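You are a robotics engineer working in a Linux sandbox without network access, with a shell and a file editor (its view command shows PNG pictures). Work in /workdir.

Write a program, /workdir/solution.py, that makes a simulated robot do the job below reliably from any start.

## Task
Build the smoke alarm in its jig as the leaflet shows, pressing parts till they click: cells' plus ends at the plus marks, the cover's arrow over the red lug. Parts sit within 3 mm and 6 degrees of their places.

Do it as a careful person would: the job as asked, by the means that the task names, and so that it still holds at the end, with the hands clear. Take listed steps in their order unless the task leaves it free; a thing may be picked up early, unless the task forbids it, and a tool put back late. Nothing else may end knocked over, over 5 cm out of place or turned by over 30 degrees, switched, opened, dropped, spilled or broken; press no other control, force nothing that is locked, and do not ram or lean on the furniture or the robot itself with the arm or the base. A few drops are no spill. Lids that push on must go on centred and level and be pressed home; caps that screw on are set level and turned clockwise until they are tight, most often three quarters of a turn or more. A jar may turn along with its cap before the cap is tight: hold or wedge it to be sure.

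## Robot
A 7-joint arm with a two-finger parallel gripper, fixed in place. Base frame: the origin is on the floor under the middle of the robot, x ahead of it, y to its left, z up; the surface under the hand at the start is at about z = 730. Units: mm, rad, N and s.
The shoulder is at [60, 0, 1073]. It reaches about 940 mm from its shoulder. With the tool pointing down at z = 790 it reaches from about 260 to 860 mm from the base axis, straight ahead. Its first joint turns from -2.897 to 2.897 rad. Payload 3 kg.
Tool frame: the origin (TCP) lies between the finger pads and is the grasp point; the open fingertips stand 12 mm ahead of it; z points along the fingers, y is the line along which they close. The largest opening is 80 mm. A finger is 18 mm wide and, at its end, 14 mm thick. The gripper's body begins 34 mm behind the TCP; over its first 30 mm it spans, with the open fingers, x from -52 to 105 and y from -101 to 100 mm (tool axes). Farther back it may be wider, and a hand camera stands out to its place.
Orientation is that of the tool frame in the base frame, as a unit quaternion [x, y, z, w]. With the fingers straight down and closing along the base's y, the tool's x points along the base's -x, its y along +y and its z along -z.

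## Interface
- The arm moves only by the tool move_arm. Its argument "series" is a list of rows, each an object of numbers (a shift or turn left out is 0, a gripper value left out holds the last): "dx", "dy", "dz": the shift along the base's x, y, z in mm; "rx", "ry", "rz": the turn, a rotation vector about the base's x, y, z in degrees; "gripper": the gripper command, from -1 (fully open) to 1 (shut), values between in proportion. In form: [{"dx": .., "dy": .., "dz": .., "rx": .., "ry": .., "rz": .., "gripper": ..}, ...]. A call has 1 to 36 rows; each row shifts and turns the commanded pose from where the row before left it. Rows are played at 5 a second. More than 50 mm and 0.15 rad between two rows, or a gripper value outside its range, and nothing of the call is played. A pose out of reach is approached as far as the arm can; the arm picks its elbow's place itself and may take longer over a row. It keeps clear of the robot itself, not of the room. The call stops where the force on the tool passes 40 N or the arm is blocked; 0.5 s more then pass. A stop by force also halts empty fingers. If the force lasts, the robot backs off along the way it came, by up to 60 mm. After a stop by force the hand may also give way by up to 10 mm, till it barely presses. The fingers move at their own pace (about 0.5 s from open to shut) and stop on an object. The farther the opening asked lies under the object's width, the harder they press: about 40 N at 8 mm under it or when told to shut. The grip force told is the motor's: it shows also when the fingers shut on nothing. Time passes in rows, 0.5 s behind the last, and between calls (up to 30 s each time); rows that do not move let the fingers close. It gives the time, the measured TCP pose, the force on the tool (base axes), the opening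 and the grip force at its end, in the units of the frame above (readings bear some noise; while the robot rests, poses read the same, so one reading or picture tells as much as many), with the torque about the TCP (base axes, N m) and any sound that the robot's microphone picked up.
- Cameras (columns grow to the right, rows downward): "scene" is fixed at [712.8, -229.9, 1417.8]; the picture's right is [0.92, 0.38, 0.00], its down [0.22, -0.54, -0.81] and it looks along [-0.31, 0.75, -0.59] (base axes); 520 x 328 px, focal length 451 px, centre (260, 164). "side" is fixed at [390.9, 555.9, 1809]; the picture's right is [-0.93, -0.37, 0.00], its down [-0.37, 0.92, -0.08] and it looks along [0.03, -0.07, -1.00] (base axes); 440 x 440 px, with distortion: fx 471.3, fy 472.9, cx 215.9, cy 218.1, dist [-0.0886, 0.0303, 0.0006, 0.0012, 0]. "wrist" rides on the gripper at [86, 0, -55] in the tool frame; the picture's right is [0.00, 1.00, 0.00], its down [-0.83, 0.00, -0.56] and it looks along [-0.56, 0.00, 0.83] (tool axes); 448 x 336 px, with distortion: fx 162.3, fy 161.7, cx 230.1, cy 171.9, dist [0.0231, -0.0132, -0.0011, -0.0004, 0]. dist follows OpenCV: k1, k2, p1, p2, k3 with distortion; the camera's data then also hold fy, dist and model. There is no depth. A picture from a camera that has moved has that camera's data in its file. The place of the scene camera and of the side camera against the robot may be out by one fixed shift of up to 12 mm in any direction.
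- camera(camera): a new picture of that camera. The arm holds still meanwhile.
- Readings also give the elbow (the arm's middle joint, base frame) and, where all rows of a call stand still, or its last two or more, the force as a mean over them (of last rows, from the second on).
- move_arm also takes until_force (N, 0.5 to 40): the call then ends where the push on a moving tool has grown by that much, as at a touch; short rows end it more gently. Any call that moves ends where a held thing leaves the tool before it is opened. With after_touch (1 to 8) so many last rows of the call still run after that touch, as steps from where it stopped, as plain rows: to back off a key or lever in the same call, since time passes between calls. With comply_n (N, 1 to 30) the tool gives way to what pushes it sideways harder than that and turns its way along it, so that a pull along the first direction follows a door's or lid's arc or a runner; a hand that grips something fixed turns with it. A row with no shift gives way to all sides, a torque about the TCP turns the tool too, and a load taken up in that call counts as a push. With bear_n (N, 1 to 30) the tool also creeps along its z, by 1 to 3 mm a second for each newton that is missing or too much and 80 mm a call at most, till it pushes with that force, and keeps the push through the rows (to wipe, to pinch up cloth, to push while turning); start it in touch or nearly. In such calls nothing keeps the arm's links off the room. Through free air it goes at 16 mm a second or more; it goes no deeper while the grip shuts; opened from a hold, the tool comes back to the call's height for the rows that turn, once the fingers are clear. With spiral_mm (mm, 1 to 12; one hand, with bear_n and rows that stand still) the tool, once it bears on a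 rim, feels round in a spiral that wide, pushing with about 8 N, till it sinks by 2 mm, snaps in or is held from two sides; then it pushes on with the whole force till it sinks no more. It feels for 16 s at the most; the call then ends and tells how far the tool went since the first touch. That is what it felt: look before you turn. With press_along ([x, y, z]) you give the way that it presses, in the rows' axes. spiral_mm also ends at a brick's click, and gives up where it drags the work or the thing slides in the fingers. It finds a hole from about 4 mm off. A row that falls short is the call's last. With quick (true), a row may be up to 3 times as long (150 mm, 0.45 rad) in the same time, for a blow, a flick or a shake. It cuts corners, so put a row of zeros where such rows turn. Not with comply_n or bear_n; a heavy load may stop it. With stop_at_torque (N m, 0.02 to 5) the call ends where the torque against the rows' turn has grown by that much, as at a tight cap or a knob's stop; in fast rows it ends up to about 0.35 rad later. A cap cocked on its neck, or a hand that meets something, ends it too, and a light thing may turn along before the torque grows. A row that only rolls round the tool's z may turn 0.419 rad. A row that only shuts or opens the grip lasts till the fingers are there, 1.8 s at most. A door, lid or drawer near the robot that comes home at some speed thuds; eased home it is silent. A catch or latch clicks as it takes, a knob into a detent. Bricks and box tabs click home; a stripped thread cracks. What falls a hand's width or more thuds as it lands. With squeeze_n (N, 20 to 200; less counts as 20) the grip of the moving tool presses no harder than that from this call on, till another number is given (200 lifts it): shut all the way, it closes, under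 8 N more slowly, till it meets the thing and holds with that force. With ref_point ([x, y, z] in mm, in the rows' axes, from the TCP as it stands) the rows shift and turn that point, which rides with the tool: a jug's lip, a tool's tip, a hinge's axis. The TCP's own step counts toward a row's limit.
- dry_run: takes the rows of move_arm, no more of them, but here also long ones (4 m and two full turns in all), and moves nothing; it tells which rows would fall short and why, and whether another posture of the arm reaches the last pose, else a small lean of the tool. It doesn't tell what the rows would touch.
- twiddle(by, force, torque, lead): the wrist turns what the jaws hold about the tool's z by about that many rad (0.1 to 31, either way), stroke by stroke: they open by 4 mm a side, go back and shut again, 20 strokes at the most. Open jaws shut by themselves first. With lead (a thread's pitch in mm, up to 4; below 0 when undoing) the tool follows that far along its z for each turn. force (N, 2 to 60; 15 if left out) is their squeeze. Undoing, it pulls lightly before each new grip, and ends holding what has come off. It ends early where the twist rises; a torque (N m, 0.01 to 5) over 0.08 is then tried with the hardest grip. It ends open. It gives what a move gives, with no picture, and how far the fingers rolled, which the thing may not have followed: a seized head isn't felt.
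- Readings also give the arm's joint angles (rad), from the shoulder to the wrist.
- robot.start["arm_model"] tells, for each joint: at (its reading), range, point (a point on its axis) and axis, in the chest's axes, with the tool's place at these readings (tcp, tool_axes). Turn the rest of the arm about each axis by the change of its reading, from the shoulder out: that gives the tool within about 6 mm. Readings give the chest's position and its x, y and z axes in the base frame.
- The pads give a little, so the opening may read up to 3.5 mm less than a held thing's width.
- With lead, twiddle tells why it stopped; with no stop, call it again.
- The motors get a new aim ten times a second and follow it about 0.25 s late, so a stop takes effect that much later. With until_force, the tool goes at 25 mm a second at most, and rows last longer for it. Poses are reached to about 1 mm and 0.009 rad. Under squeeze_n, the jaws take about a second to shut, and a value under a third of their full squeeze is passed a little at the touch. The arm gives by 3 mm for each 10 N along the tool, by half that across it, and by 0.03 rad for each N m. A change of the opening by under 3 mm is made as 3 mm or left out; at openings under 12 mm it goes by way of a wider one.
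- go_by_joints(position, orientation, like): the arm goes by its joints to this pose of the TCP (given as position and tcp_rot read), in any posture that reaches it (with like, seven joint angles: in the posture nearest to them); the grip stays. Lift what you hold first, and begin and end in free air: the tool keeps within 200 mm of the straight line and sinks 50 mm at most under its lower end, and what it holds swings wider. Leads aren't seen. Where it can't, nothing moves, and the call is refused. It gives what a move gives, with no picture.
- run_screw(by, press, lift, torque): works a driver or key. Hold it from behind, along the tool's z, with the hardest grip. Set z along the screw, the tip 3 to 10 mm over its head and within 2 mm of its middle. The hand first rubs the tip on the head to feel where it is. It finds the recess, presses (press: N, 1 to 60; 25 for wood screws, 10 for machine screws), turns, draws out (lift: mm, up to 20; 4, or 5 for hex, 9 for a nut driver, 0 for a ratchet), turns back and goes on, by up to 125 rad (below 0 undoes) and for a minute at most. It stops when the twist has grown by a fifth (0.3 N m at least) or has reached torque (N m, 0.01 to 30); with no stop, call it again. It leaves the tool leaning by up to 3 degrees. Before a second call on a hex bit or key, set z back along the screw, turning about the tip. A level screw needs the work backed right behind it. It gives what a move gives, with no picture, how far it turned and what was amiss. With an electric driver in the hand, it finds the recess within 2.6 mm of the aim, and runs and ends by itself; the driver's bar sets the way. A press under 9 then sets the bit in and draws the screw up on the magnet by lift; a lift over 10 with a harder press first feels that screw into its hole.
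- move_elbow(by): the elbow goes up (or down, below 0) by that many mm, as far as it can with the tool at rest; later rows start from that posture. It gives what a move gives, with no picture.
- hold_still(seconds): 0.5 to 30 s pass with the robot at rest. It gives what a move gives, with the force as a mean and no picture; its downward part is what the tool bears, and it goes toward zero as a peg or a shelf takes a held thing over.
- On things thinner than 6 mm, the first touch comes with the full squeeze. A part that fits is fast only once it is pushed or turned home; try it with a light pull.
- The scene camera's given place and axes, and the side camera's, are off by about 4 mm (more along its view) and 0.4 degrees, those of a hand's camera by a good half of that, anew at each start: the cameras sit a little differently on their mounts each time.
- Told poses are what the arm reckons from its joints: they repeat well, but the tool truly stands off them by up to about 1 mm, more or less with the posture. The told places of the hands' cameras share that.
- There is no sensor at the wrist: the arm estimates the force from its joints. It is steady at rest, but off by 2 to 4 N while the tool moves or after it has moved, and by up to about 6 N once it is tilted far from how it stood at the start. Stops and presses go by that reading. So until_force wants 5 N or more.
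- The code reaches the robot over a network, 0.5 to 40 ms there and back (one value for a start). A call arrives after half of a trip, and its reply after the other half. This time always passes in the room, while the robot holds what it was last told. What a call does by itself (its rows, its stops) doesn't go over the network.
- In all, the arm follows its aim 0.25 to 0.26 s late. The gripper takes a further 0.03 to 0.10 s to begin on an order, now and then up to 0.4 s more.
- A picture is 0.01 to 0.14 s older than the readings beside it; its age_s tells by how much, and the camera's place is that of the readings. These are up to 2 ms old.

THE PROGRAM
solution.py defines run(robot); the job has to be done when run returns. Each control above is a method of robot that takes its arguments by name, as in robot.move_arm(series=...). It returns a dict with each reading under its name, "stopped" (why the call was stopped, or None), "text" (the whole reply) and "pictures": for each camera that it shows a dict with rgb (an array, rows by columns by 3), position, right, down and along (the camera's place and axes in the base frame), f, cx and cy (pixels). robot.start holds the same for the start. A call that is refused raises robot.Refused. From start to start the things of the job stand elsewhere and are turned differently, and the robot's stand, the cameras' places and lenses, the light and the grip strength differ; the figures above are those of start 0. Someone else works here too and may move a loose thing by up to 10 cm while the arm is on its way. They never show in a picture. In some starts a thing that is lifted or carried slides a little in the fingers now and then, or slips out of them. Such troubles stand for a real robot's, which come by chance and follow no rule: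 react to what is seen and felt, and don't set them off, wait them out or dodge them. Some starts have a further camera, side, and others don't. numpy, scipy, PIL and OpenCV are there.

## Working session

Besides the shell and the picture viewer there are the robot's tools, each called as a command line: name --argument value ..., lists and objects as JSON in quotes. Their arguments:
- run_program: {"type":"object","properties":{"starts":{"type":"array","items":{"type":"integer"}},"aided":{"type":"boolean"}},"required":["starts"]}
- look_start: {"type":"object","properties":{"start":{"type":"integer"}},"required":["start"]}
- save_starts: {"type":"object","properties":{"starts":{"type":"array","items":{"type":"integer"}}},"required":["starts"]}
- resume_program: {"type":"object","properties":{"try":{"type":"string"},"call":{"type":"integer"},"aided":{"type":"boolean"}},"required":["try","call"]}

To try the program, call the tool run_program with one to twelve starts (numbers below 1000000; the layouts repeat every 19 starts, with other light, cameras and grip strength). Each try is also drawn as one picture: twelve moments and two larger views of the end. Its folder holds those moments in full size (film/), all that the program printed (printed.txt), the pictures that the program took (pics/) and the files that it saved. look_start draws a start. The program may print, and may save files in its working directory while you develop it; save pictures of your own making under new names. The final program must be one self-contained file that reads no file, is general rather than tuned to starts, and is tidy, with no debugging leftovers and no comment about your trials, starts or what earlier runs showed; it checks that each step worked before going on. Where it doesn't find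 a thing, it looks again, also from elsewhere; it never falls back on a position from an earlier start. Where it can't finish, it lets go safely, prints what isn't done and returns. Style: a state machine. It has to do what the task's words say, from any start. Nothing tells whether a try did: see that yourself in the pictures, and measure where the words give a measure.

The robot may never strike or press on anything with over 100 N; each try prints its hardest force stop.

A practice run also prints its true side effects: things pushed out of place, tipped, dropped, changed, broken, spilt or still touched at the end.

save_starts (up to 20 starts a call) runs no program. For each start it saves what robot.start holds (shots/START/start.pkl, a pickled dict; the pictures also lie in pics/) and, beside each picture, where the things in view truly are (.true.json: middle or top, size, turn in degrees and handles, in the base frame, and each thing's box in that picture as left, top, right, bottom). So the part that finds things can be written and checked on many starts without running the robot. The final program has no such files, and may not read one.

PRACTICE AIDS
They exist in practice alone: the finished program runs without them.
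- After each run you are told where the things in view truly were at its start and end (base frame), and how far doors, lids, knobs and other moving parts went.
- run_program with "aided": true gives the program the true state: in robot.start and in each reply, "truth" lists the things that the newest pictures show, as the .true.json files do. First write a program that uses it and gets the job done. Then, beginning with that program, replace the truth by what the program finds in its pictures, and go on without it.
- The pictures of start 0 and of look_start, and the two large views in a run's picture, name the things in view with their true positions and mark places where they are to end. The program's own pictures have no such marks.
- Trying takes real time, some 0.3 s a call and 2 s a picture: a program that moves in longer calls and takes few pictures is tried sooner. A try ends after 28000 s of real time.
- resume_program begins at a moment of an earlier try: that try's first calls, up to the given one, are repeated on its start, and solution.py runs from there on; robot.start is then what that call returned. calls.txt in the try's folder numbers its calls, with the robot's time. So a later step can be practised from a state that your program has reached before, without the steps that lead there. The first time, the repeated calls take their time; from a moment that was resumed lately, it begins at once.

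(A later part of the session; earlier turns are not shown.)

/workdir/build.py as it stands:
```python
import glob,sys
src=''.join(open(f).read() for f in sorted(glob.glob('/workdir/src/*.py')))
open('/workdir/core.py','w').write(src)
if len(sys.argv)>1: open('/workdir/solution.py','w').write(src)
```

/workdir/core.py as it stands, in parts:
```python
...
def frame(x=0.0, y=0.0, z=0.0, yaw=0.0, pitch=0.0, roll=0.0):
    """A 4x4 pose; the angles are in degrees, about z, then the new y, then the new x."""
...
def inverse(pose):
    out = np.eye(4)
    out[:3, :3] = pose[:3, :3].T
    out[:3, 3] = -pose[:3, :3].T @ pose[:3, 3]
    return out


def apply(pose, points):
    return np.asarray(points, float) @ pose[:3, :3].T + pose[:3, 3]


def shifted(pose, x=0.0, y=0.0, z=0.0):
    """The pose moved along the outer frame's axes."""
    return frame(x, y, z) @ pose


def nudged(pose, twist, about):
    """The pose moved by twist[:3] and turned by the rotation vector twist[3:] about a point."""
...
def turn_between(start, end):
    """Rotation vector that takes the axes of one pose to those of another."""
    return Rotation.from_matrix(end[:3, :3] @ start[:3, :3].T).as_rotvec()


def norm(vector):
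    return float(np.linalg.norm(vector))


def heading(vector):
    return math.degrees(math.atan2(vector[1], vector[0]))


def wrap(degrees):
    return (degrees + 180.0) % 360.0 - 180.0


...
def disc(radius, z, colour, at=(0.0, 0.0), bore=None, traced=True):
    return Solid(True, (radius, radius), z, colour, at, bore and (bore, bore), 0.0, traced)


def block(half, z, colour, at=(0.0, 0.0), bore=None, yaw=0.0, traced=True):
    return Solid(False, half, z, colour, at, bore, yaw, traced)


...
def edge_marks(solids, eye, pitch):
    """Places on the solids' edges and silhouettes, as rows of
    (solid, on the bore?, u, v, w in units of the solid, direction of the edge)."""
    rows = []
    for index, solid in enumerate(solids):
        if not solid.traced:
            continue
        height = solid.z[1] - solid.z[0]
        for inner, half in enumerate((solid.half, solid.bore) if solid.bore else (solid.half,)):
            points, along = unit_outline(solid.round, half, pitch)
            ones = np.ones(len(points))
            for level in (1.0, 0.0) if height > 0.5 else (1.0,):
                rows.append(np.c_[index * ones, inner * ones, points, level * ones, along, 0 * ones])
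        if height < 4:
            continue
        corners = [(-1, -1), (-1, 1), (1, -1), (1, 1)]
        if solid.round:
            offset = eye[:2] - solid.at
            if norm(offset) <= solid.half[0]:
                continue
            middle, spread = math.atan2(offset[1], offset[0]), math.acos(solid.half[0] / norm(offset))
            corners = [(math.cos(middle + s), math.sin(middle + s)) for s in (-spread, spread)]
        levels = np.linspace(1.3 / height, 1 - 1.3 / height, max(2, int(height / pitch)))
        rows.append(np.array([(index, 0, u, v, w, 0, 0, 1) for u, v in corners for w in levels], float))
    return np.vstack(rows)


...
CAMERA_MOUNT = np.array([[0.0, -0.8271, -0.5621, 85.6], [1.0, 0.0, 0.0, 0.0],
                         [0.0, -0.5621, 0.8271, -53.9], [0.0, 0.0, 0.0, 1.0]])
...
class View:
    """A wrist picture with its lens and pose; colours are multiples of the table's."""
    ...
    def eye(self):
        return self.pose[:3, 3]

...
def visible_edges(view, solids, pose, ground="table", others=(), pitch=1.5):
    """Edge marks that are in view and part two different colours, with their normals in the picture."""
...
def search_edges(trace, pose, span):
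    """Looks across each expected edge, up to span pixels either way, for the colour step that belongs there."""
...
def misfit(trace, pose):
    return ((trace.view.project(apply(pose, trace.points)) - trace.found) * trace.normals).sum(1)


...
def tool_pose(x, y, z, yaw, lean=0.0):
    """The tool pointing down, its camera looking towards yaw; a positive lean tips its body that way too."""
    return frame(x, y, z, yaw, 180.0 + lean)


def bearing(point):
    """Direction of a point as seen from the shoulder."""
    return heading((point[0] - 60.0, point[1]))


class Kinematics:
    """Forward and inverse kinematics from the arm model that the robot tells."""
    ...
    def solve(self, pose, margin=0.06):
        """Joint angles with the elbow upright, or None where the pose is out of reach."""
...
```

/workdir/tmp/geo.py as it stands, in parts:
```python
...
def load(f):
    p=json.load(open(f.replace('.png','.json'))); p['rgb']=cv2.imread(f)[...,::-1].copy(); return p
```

```bash
cd /workdir
sed -i 's/if height < 4:/if height < 3:/' src/b_model.py
cat >> src/b_model.py <<'E'

# ---------------------------------------------------------------- the kit

def polar(radius, degrees):
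    return radius * math.cos(math.radians(degrees)), radius * math.sin(math.radians(degrees))


def film(level):
    return level, level + 0.02


def optic(colour):
    lenses = [block((0.02, 1.65), (10.15, 13.45), "black", (side * 3.95, 0)) for side in (-1, 1)]
    return [block((3.95, 5.8), (0, 18.5), colour)] + lenses


JIG_TOP = 10.0
JIG = ([disc(87.8, (0, JIG_TOP), "navy")]
       + [block((3.3, 14.1), (JIG_TOP, 16.1), "white", polar(76.8, a), yaw=a) for a in (30, 90, 150, 210, 330)]
       + [block((5.0, 5.4), (JIG_TOP, 15.8), "red", (x, -76.5)) for x in (-13.05, 13.05)]
       + [block((9, 10), (0, 6), "mesh", (x, 0), traced=False) for x in (-97, 97)])

SHELL = ([disc(69.3, (0, 14.9), "white", bore=66.9), disc(67, (0, 3), "white", traced=False),
          block((6.55, 5.3), (0, 5.2), "red", (0, -74.4))]
         + [disc(5, (3, 8), "white", at, traced=False) for at in ((0, 0), (50, 0), (-50, 0), (-28, 22), (24, -22))]
         + [disc(4, (3, 15), "white", at, traced=False) for at in ((-24, -22), (28, 22))]
         + [block((28.3, 9.9), (3, 9.4), "white", (0, y), (26.1, 7.7), traced=False) for y in (-47, 47)])

BOARD = ([block((58, 28.9), (0, 1.7), "green"),
          block((5.5, 6.55), film(1.7), "orange", (-8.1, 0.6)), block((5.5, 6.55), film(1.7), "purple", (8.1, 0.6)),
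          disc(8.9, (1.7, 5.6), "black", (-43.1, 4.0), 6.5), disc(7.1, (1.7, 7.6), "white", (-40.2, -20.5), 5.2),
          block((7.05, 12.3), (1.7, 6.8), "black", (44.85, -11), (5.8, 10.6)),
          disc(6.3, (1.7, 18.8), "indigo", (46.1, 19.1), traced=False)]
         + [disc(2, (1.7, 7), "white", (0, y), traced=False) for y in (-13, 13)])

CHAMBER = [disc(19.65, (0, 9.25), "black", bore=17), disc(17, (0, 3), "black", traced=False),
           block((6.25, 8.3), (3, 7.3), "orange", (-8, 0), (4.4, 6.3)),
           block((6.25, 8.3), (3, 7.3), "purple", (8, 0), (4.4, 6.3))]

COVER = [disc(72.7, (0, 27.2), "white"), disc(26.6, (27.2, 41), "white", traced=False),
         disc(9, (27.2, 33), "white", (40, -21), 6, traced=False), disc(2.7, film(27.2), "red", (-40, -21)),
         block((2.6, 3.2), film(27.2), "red", (0, -57), traced=False)]

MODELS = {
    "shell": SHELL, "board": BOARD, "chamber": CHAMBER, "cover": COVER,
    "emitter": optic("orange"), "receiver": optic("purple"),
    "horn": [disc(12.25, (4.5, 16), "brass"), disc(6, (0, 4.5), "brass"), disc(2.7, film(16), "black")],
    "pipe": [disc(5.65, (6, 21.5), "red"), disc(4.15, (0, 6), "red")],
    "radio": [block((6.3, 11.3), (5.5, 19.5), "blue"), block((4.6, 9.8), (0, 5.5), "black")],
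    "screen": [disc(22.3, (0, 26.5), "mesh")],
    "lid": [disc(22.3, (4.3, 11.8), "grey"), disc(19.5, (0, 4.3), "grey", traced=False)],
    "cell": [disc(6.85, (-24.3, 15), "indigo"), disc(6.85, (15, 24.3), "lilac")],
    "button": [disc(8.1, (6, 12.1), "teal"), disc(5.2, (0, 6), "teal")],
    "cap": [disc(29.5, (0, 16.1), "yellow"), disc(7.5, (16.1, 28), "yellow")],
}

E
cat >> src/c_view.py <<'E'

def robust_weights(trace, errors, scale):
    return trace.strength / (1 + (errors / scale) ** 2) ** 2


def agreement(traces, pose):
    """The share of the expected edges that are seen where the pose puts them."""
    seen = [np.minimum(t.strength * 3, 1) * np.exp(-0.5 * (misfit(t, pose) / 0.8) ** 2) for t in traces]
    return float(np.concatenate(seen).mean()) if seen else 0.0


STEPS = np.array([0.05, 0.05, 0.05, 0.001, 0.001, 0.001])
ON_TABLE = (5.0, 5.0, 0.0, 0.0, 0.0, 20.0)


def fit(views, solids, pose, leeway=ON_TABLE, spans=(4, 2.5, 1.5), ground="table", others=(), axes=None):
    """Moves a model until its edges lie on those in the pictures. The leeway is how far the pose
    may be off along and about the given axes (mm, degrees). Returns the pose and its agreement."""
    sigma = np.array(leeway, float) * np.r_[np.ones(3), np.full(3, math.pi / 180)]
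    free = np.flatnonzero(sigma)
    basis = np.kron(np.eye(2), np.eye(3) if axes is None else axes)
    middle = np.array([0, 0, sum(solids[0].z) / 2])
    pitch = max(1.0, solids[0].half[0] / 20)
    total, traces = np.zeros(len(free)), []
    for span in spans:
        traces = [t for t in (visible_edges(v, solids, pose, ground, others, pitch) for v in views) if len(t.points) > 5]
        if not traces:
            return pose, 0.0
        for trace in traces:
            search_edges(trace, pose, span)
        for scale in (span, span / 1.5, span / 2, span / 2):
            about = apply(pose, middle)
            normal = np.diag(1 / sigma[free] ** 2)
            pull = normal @ total
            for trace in traces:
                errors = misfit(trace, pose)
                slopes = np.array([(misfit(trace, nudged(pose, basis[:, k] * STEPS[k], about)) - errors) / STEPS[k]
                                   for k in free])
                weights = robust_weights(trace, errors, scale) * min(2.0, 80 / len(errors))
                normal = normal + (slopes * weights) @ slopes.T
                pull = pull + (slopes * weights) @ errors
            step = -np.linalg.solve(normal, pull)
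            total = total + step
            pose = nudged(pose, basis[:, free] @ step, about)
    return pose, agreement(traces, pose)


def calibrate(views, jig):
    """Fits the camera's mount and the jig's place on the table together; the jig's height is known by touch."""
    mount = views[0].mount

    def changed(step):
        return (nudged(mount, step[:6], mount[:3, 3]),
                nudged(jig, np.r_[step[6:8], 0, 0, 0, step[8]], jig[:3, 3]))

    def errors_at(step):
        new_mount, new_jig = changed(step)
        for view in views:
            view.mount = new_mount
        return np.concatenate([misfit(t, new_jig) for t in traces])

    sizes = np.r_[STEPS, STEPS[[0, 1, 5]]]
    for span in (10, 8, 5, 3, 2, 1.5):
        traces = [t for t in (visible_edges(v, JIG, jig, pitch=3) for v in views) if len(t.points) > 20]
        for trace in traces:
            search_edges(trace, jig, span)
        strength = np.concatenate([t.strength for t in traces])
        for scale in (span, span / 1.5, span / 2):
            errors = errors_at(np.zeros(9))
            slopes = np.array([(errors_at(step) - errors) / size for step, size in zip(np.diag(sizes), sizes)])
            weights = strength / (1 + (errors / scale) ** 2) ** 2
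            normal = (slopes * weights) @ slopes.T + np.diag(1e-3 / sizes ** 2)
            mount, jig = changed(-np.linalg.solve(normal, (slopes * weights) @ errors))
        errors_at(np.zeros(9))
    return mount, jig, agreement(traces, jig)

E
cat > src/e_arm.py <<'E'

# ---------------------------------------------------------------- moving the arm

FINGERTIP = 12.2
SPRING = 2.9


def stance(pose):
    """The tool's place, its yaw counted within the wrist's range, and what is left of its attitude."""
    azimuth = bearing(pose[:3, 3])
    yaw = azimuth + wrap(heading(pose[:3, 1]) - 90 - azimuth - 45) + 45
    rest = tool_pose(0, 0, 0, yaw)[:3, :3].T @ pose[:3, :3]
    return np.r_[pose[:3, 3], yaw, np.degrees(Rotation.from_matrix(rest).as_rotvec())]


def from_stance(values):
    pose = tool_pose(*values[:4])
    pose[:3, :3] = pose[:3, :3] @ cv2.Rodrigues(np.radians(values[4:]))[0]
    return pose


def between(start, end, step=40.0, turn=7.5):
    """Poses from just after the start up to the end, the wrist turning the way that its joint allows."""
    a, b = stance(start), stance(end)
    count = max(1, math.ceil(norm(b[:3] - a[:3]) / step), math.ceil(norm(b[3:] - a[3:]) / turn))
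    return [from_stance(a + (b - a) * (k + 1) / count) for k in range(count)]


class Arm:
    """Keeps track of the commanded pose and turns poses into rows."""

    def __init__(self, robot):
        self.robot = robot
        self.kinematics = Kinematics(robot.start)
        self.clicks = 0
        self.take(robot.start)
        self.aim = self.pose

    def take(self, reading):
        self.reading = reading
        self.pose = frame(*reading["position"])
        self.pose[:3, :3] = Rotation.from_quat(reading["tcp_rot"]).as_matrix()
        self.force = np.array(reading.get("mean force", reading["ft_force"]), float)
        self.width = float(reading["width"])
        self.stopped = reading["stopped"]
        self.clicks += "click" in reading["text"].lower()

    def play(self, poses, opening=None, rest=0, **options):
        """Goes through the poses, one a row; returns whether all rows were played."""
        rows, last = [], self.aim
        for pose in poses:
            values = np.r_[pose[:3, 3] - last[:3, 3], np.degrees(turn_between(last, pose))]
            rows.append(dict(zip(("dx", "dy", "dz", "rx", "ry", "rz"), map(float, values))))
            last = pose
        rows += [{"dx": 0.0} for _ in range(rest)]
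        if opening is not None:
            rows[0]["gripper"] = float(np.clip(1 - opening / 40, -1, 1))
        for first in range(0, len(rows), 36):
            self.take(self.robot.move_arm(series=rows[first:first + 36], **options))
            if self.stopped:
                self.aim = self.pose
                return False
        self.aim = last
        return True

    def move(self, *poses, step=40.0, **options):
        path, last = [], self.aim
        for pose in poses:
            path += between(last, pose, step)
            last = pose
        return self.play(path, **options)

    def rise(self, height, **options):
        return self.move(shifted(self.aim, z=height), **options)

    def grip(self, opening, **options):
        self.play([], opening, rest=1, **options)
        self.play([], rest=1)

    def settle(self, pose, tolerance=0.3, tries=6):
        """Goes to a pose and works off what friction leaves of the way."""
        self.move(pose, rest=1)
        for _ in range(tries):
            error = pose[:3, 3] - self.pose[:3, 3]
            if self.stopped or norm(error[:2]) < tolerance:
                break
            self.move(shifted(self.aim, *(0.6 * error)), rest=1)
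        return not self.stopped

    def feel_down(self, depth, force=6.0, step=2.0):
        """Lowers the tool until it touches something; returns whether it did."""
        return not self.move(shifted(self.aim, z=-depth), step=step, until_force=force)

    def repose(self, pose):
        """Goes to a pose in free air by the joints, ending with the elbow upright."""
        joints = self.kinematics.solve(pose)
        self.take(self.robot.go_by_joints(position=pose[:3, 3].tolist(), like=joints.tolist(),
                                          orientation=Rotation.from_matrix(pose[:3, :3]).as_quat().tolist()))
        self.aim = self.pose if self.stopped else pose

E
cat > dev.py <<'E'
import sys; sys.path.insert(0,'/workdir')
from core import *
import pickle,os
TN={'shell':'alarm shell','board':'green circuit board','chamber':'black sensor chamber','cover':'alarm cover','emitter':'orange emitter','receiver':'purple receiver','horn':'brass horn','pipe':'red light pipe','radio':'blue radio module','screen':'insect screen','lid':'grey chamber lid','cell':'purple cell','button':'teal test button','cap':'yellow dust cap'}
def P(p): return '[%.2f %.2f %.2f | %.1f %.1f %.1f]'%(*p[:3,3],*Rotation.from_matrix(p[:3,:3]).as_euler('ZYX',degrees=True))
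class Dev:
    def __init__(s,robot,state=None):
        s.r=robot; s.a=Arm(robot); s.f=open('log.txt','w'); s.mount=CAMERA_MOUNT; s.S={}
        if state: s.S=pickle.load(open(state,'rb')); s.mount=s.S['mount']; s.jig=s.S['jig']
    def save(s,n): s.S['mount']=s.mount; s.S['jig']=s.jig; pickle.dump(s.S,open(f'/workdir/tmp/st_{n}.pkl','wb')); s.log('SAVED',n,'at t',s.a.reading['time'])
    def log(s,*x): print(*x,file=s.f,flush=True)
    def show(s,tag):
        l=s.a.reading
        ex={k:v for k,v in l.items() if k not in('time','position','tcp_rot','ft_force','ft_torque','width','finger_force','stopped','text','pictures','truth','elbow','chest position','chest axes','arm_model','joint angles','mean force',"joints allow a turn about the tool's z of") and not k.startswith('stop')}
        s.log(' ',tag,'t',l['time'],l['position'],'F',s.a.force.round(1),'w',l['width'],l['finger_force'],(l['stopped'] or '')[:90],ex or '')
    def view(s):
        r=s.r.camera(camera='wrist'); s.truth=r.get('truth',[]); return View(r['pictures']['wrist'],s.a.width,s.mount)
    def tr(s,nm,cam=None):
        T=s.r.camera(camera=cam).get('truth',[]) if cam else s.truth
        x=[(t['centre'],t['yaw'],t['tilt']) for t in T if t['name']==TN[nm]]; s.log('  truth',nm,x); return x
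    def calib(s,J,yaw):
        a=s.a; az=bearing(J); V=[]
        a.move(tool_pose(*J,900,az-80),opening=80)
        for dx,dy,z,y in((0,0,815,-80),(0,0,815,10),(0,0,815,100),(0,0,815,190),(-70,-40,900,100),(70,-40,880,0)):
            c=apply(frame(*J,0,yaw),[dx,dy,z]); a.move(tool_pose(*c,az+y),rest=1); V.append(s.view())
        a.move(tool_pose(*J,800,az),tool_pose(*J,760,az),opening=0); a.feel_down(20); z=a.pose[2,3]-FINGERTIP-JIG_TOP; a.rise(80)
        s.mount,s.jig,sc=calibrate(V,frame(*J,z,yaw)); s.log('calib',P(s.jig),sc,(s.mount-CAMERA_MOUNT)[:3,3].round(2),np.degrees(turn_between(CAMERA_MOUNT,s.mount)).round(2))
    def goto(s,pose,z=820,**k):
        a=s.a; up=a.aim.copy(); up[2,3]=max(z,up[2,3]); over=pose.copy(); over[2,3]=max(z,over[2,3])
        ok=a.move(up,over,pose,**k)
        if not ok: s.show('goto stopped')
    def look(s,c,yaw,z,off=50):
        u=polar(1,yaw); s.goto(tool_pose(c[0]+off*u[0],c[1]+off*u[1],z,yaw),z=z+5,opening=80,rest=1); return s.view()
    def init(s,nm,k=0):
        t=[t for t in s.r.start['truth'] if t['name']==TN[nm]][k]
        p=frame(*t['centre'][:2],s.jig[2,3],t['yaw'])
        return p@frame(0,5 if nm=='shell' else 0)
    def press(s,seat_z,maxf=33):
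        a=s.a
        hit=a.feel_down(a.pose[2,3]-seat_z+4,6); s.show('touch dz %.2f'%(a.pose[2,3]-seat_z))
        for i in range(6):
            a.rise(-2,rest=2); s.show('press dz %.2f'%(a.pose[2,3]-seat_z))
            if a.force[2]>maxf-5 or a.stopped: break
        a.move(shifted(a.aim,z=a.pose[2,3]-a.aim[2,3]),rest=1); s.show('eased')
    def pick(s,nm,pose,g,opening,z=820):
        a=s.a; T=pose@g
        s.goto(shifted(T,z=30),z,opening=opening); a.settle(shifted(T,z=12)); a.move(shifted(a.aim,z=-12),step=6,rest=1); s.show('at grasp')
        a.grip(0); s.show('gripped'); held=inverse(a.pose)@pose
        a.rise(20,step=8,rest=1); v=s.view()
        p2,sc=fit([v],MODELS[nm],v.tool@held,(2,2,0.3,1,1,3)); h2=inverse(v.tool)@p2
        s.log('in hand',nm,'%.2f'%sc,P(inverse(held)@h2)); s.tr(nm)
        return h2
    def place(s,nm,held,seat,opening,z=820,above=12,maxf=33):
        a=s.a; T=seat@inverse(held)
        s.goto(shifted(T,z=above+10),z); a.settle(shifted(T,z=above)); s.show('above '+P(T)); s.view()
        s.press(T[2,3],maxf); s.log('  part at',P(inverse(s.jig)@a.pose@held))
        a.grip(opening); a.rise(40,step=15); s.show('released')
E
cat > solution.py <<'E'
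import sys; sys.path.insert(0,'/workdir')
from dev import *
def run(robot):
    d=Dev(robot); a=d.a
    d.calib((540,11),-90)
    def loc(nm,yaws,z,off=50,lee=(5,5,.5,0,0,20)):
        p=d.init(nm); V=[d.look(p[:3,3],y,z,off) for y in yaws]
        q,sc=fit(V,MODELS[nm],p,lee); d.log('located',nm,P(q),'%.2f'%sc); return q
    p=loc('shell',(20,80),815,20)
    h=d.pick('shell',p,tool_pose(*polar(68.1,-32),7+FINGERTIP,-32+90),13)
    d.place('shell',h,d.jig@frame(z=10),10,z=800,maxf=15)
    V=[d.look(d.jig[:3,3],y,815,10) for y in(0,90)]; sh,sc=fit(V,SHELL,d.jig@frame(z=10),(3,3,.5,0,0,5),others=[(JIG,d.jig)]); d.log('shell in jig',P(inverse(d.jig)@sh),sc); d.tr('shell')
    d.S['shell']=sh
    p=loc('board',(0,90),790,30)
    h=d.pick('board',p,tool_pose(46.1,19.1,8+FINGERTIP,0),24)
    d.place('board',h,sh@frame(z=8),20,z=800)
    V=[d.look(d.jig[:3,3],y,805,20) for y in(-90,0)]; b,sc=fit(V,BOARD,sh@frame(z=8),(3,3,2,2,2,5),ground='white'); d.log('board in jig',P(inverse(d.jig)@b),sc); d.tr('board')
    d.S['board']=b; d.S['truth']=robot.start['truth']; d.save('board')
E
python3 build.py
```

```text
(no output)
```

run_program --starts '[6]' --aided true

```text
start 6: the program ran to its end; ended at 111 s after 87 calls; force stops 0; side effects: none; picture: runs/008_start6/film.png
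truly, at the start (base frame, mm): alarm shell middle [590.0, 278.0, 738.0], turned -85.0 degrees; green circuit board middle [446.0, 120.0, 739.0], turned 12.0 degrees; insect screen middle [646.0, 130.0, 743.0], turned -18.0 degrees; black sensor chamber middle [399.0, 199.0, 735.0], turned 179.0 degrees; orange emitter middle [434.0, 20.0, 734.0], turned 110.0 degrees; purple receiver middle [356.0, -153.0, 734.0], turned -97.0 degrees; brass horn middle [343.0, 122.0, 738.0], turned -16.0 degrees; blue radio module middle [655.0, -54.0, 736.0], turned 13.0 degrees; red light pipe middle [463.0, -90.0, 736.0], turned -108.0 degrees; grey chamber lid middle [373.0, -21.0, 736.0], turned 65.0 degrees; purple cell middle [371.0, 336.0, 737.0], turned 80.0 degrees; purple cell middle [445.0, 250.0, 740.0], turned -89.0 degrees; alarm cover middle [539.0, -232.0, 752.0], turned 33.0 degrees; teal test button middle [504.0, -105.0, 736.0], turned -160.0 degrees; yellow dust cap middle [376.0, -330.0, 744.0], turned -172.0 degrees; leaflet middle [789.0, 10.0, 863.0], turned -90.0 degrees
truly, at the end (base frame, mm): alarm shell middle [535.0, 10.0, 748.0], turned -90.0 degrees; green circuit board middle [540.0, 11.0, 757.0], turned -89.0 degrees; insect screen middle [646.0, 130.0, 743.0], turned -18.0 degrees; black sensor chamber middle [399.0, 199.0, 735.0], turned 179.0 degrees; orange emitter middle [434.0, 20.0, 734.0], turned 110.0 degrees; purple receiver middle [356.0, -153.0, 734.0], turned -97.0 degrees; brass horn middle [343.0, 122.0, 738.0], turned -16.0 degrees; blue radio module middle [655.0, -54.0, 736.0], turned 13.0 degrees; red light pipe middle [463.0, -90.0, 736.0], turned -108.0 degrees; grey chamber lid middle [373.0, -21.0, 736.0], turned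 65.0 degrees; purple cell middle [371.0, 336.0, 737.0], turned 80.0 degrees; purple cell middle [445.0, 250.0, 740.0], turned -89.0 degrees; alarm cover middle [539.0, -232.0, 752.0], turned 33.0 degrees; teal test button middle [504.0, -105.0, 736.0], turned -160.0 degrees; yellow dust cap middle [376.0, -330.0, 744.0], turned -172.0 degrees; leaflet middle [789.0, 10.0, 863.0], turned -90.0 degrees
```

```bash
cd /workdir; cat $(ls -d runs/* | tail -1)/log.txt
```

```text
calib [539.86 10.91 730.20 | -90.0 0.0 0.0] 0.8055371842518517 [-1.62  1.48 -3.22] [-0.09 -0.07  0.15]
located shell [594.48 278.74 730.43 | -85.6 0.0 0.0] 0.87
  at grasp t 39.9 [562.8, 218.3, 750.1] F [-0.3  1.4  1.1] w 13.0 0.2  
  gripped t 41.5 [562.8, 218.2, 750.1] F [-0.3  1.2  1.2] w 3.4 31.3  
in hand shell 0.86 [0.90 0.47 0.14 | -0.4 0.2 0.8]
  truth shell [([590.0, 277.0, 758.0], -86.0, 0)]
  above [503.87 -46.32 760.44 | 148.4 -0.8 -179.3] t 51.6 [504.4, -46.7, 772.6] F [-0.3 -1.5 -0.7] w 3.4 30.8  
  touch dz -0.24 t 54.0 [503.8, -46.6, 760.2] F [-1.4 -0.5  1.6] w 3.4 30.9 stopped in row 9: the force on the tool changed by as much as was asked; the commanded pos 
  press dz -0.34 t 55.1 [504.0, -46.8, 760.1] F [-2.6 -0.3  6.9] w 3.2 30.6  
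  press dz -0.34 t 56.2 [504.1, -46.8, 760.1] F [-4.5 -0.1 12.8] w 3.2 31.4  
  eased t 57.1 [504.1, -46.8, 760.1] F [-1.2 -0.4  1.5] w 3.2 31.1  
  part at [0.41 0.13 9.67 | 0.0 0.1 -0.2]
  released t 59.9 [503.7, -46.5, 799.7] F [ 0.5 -1.4 -2.4] w 10.2 0.0  
shell in jig [0.48 0.37 10.59 | 0.1 0.0 0.0] 0.8280376453970715
  truth shell [([536.0, 10.0, 748.0], -90.0, 0)]
located board [445.92 120.78 730.14 | 12.4 0.0 0.0] 0.91
  at grasp t 83.5 [487.0, 149.1, 750.5] F [ 1.4 -2.   0.5] w 23.8 0.0  
  gripped t 85.1 [487.0, 149.1, 750.5] F [ 1.5 -2.1  0.5] w 11.8 31.0  
in hand board 0.79 [0.14 -0.52 0.02 | 0.1 -0.1 0.1]
  truth board [([446.0, 121.0, 760.0], 13.0, 0)]
  above [559.66 -35.65 769.05 | 90.2 -0.1 -179.9] t 93.0 [559.9, -35.7, 781.0] F [-0.2  0.5 -0.9] w 11.8 31.4  
  touch dz -0.65 t 95.3 [560.1, -35.5, 768.4] F [-0.9 -0.5  2.3] w 11.8 30.5 stopped in row 8: the force on the tool changed by as much as was asked; the commanded pos 
  press dz -0.65 t 96.4 [560.5, -36.0, 768.4] F [-0.7  1.   6.2] w 11.8 31.5  
  press dz -0.75 t 97.5 [560.5, -35.9, 768.3] F [-1.4  1.  10.8] w 11.8 30.6  
  press dz -0.75 t 98.6 [560.6, -35.9, 768.3] F [-3.2  1.  15.9] w 11.8 31.9  
  press dz -1.25 t 99.8 [560.9, -36.3, 767.8] F [-3.7  0.7 19.5] w 11.9 30.5  
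  press dz -1.55 t 100.9 [561.0, -36.6, 767.5] F [-4.5 -0.4 22.8] w 11.8 30.4  
  press dz -1.65 t 102.0 [561.1, -36.6, 767.4] F [-6.2 -0.3 27.7] w 11.9 30.7  
  eased t 102.9 [559.8, -36.1, 767.7] F [ 0.3 -0.6  0.9] w 11.8 30.5  
  part at [1.04 0.52 16.99 | 0.2 -0.3 0.0]
  released t 105.7 [559.5, -36.0, 807.2] F [-0.6 -0.8 -1.6] w 19.8 0.1  
board in jig [-0.16 -0.43 18.19 | 0.6 0.1 -0.2] 0.7731358116696891
  truth board [([540.0, 11.0, 757.0], -89.0, 0)]
SAVED board at t 110.6
```

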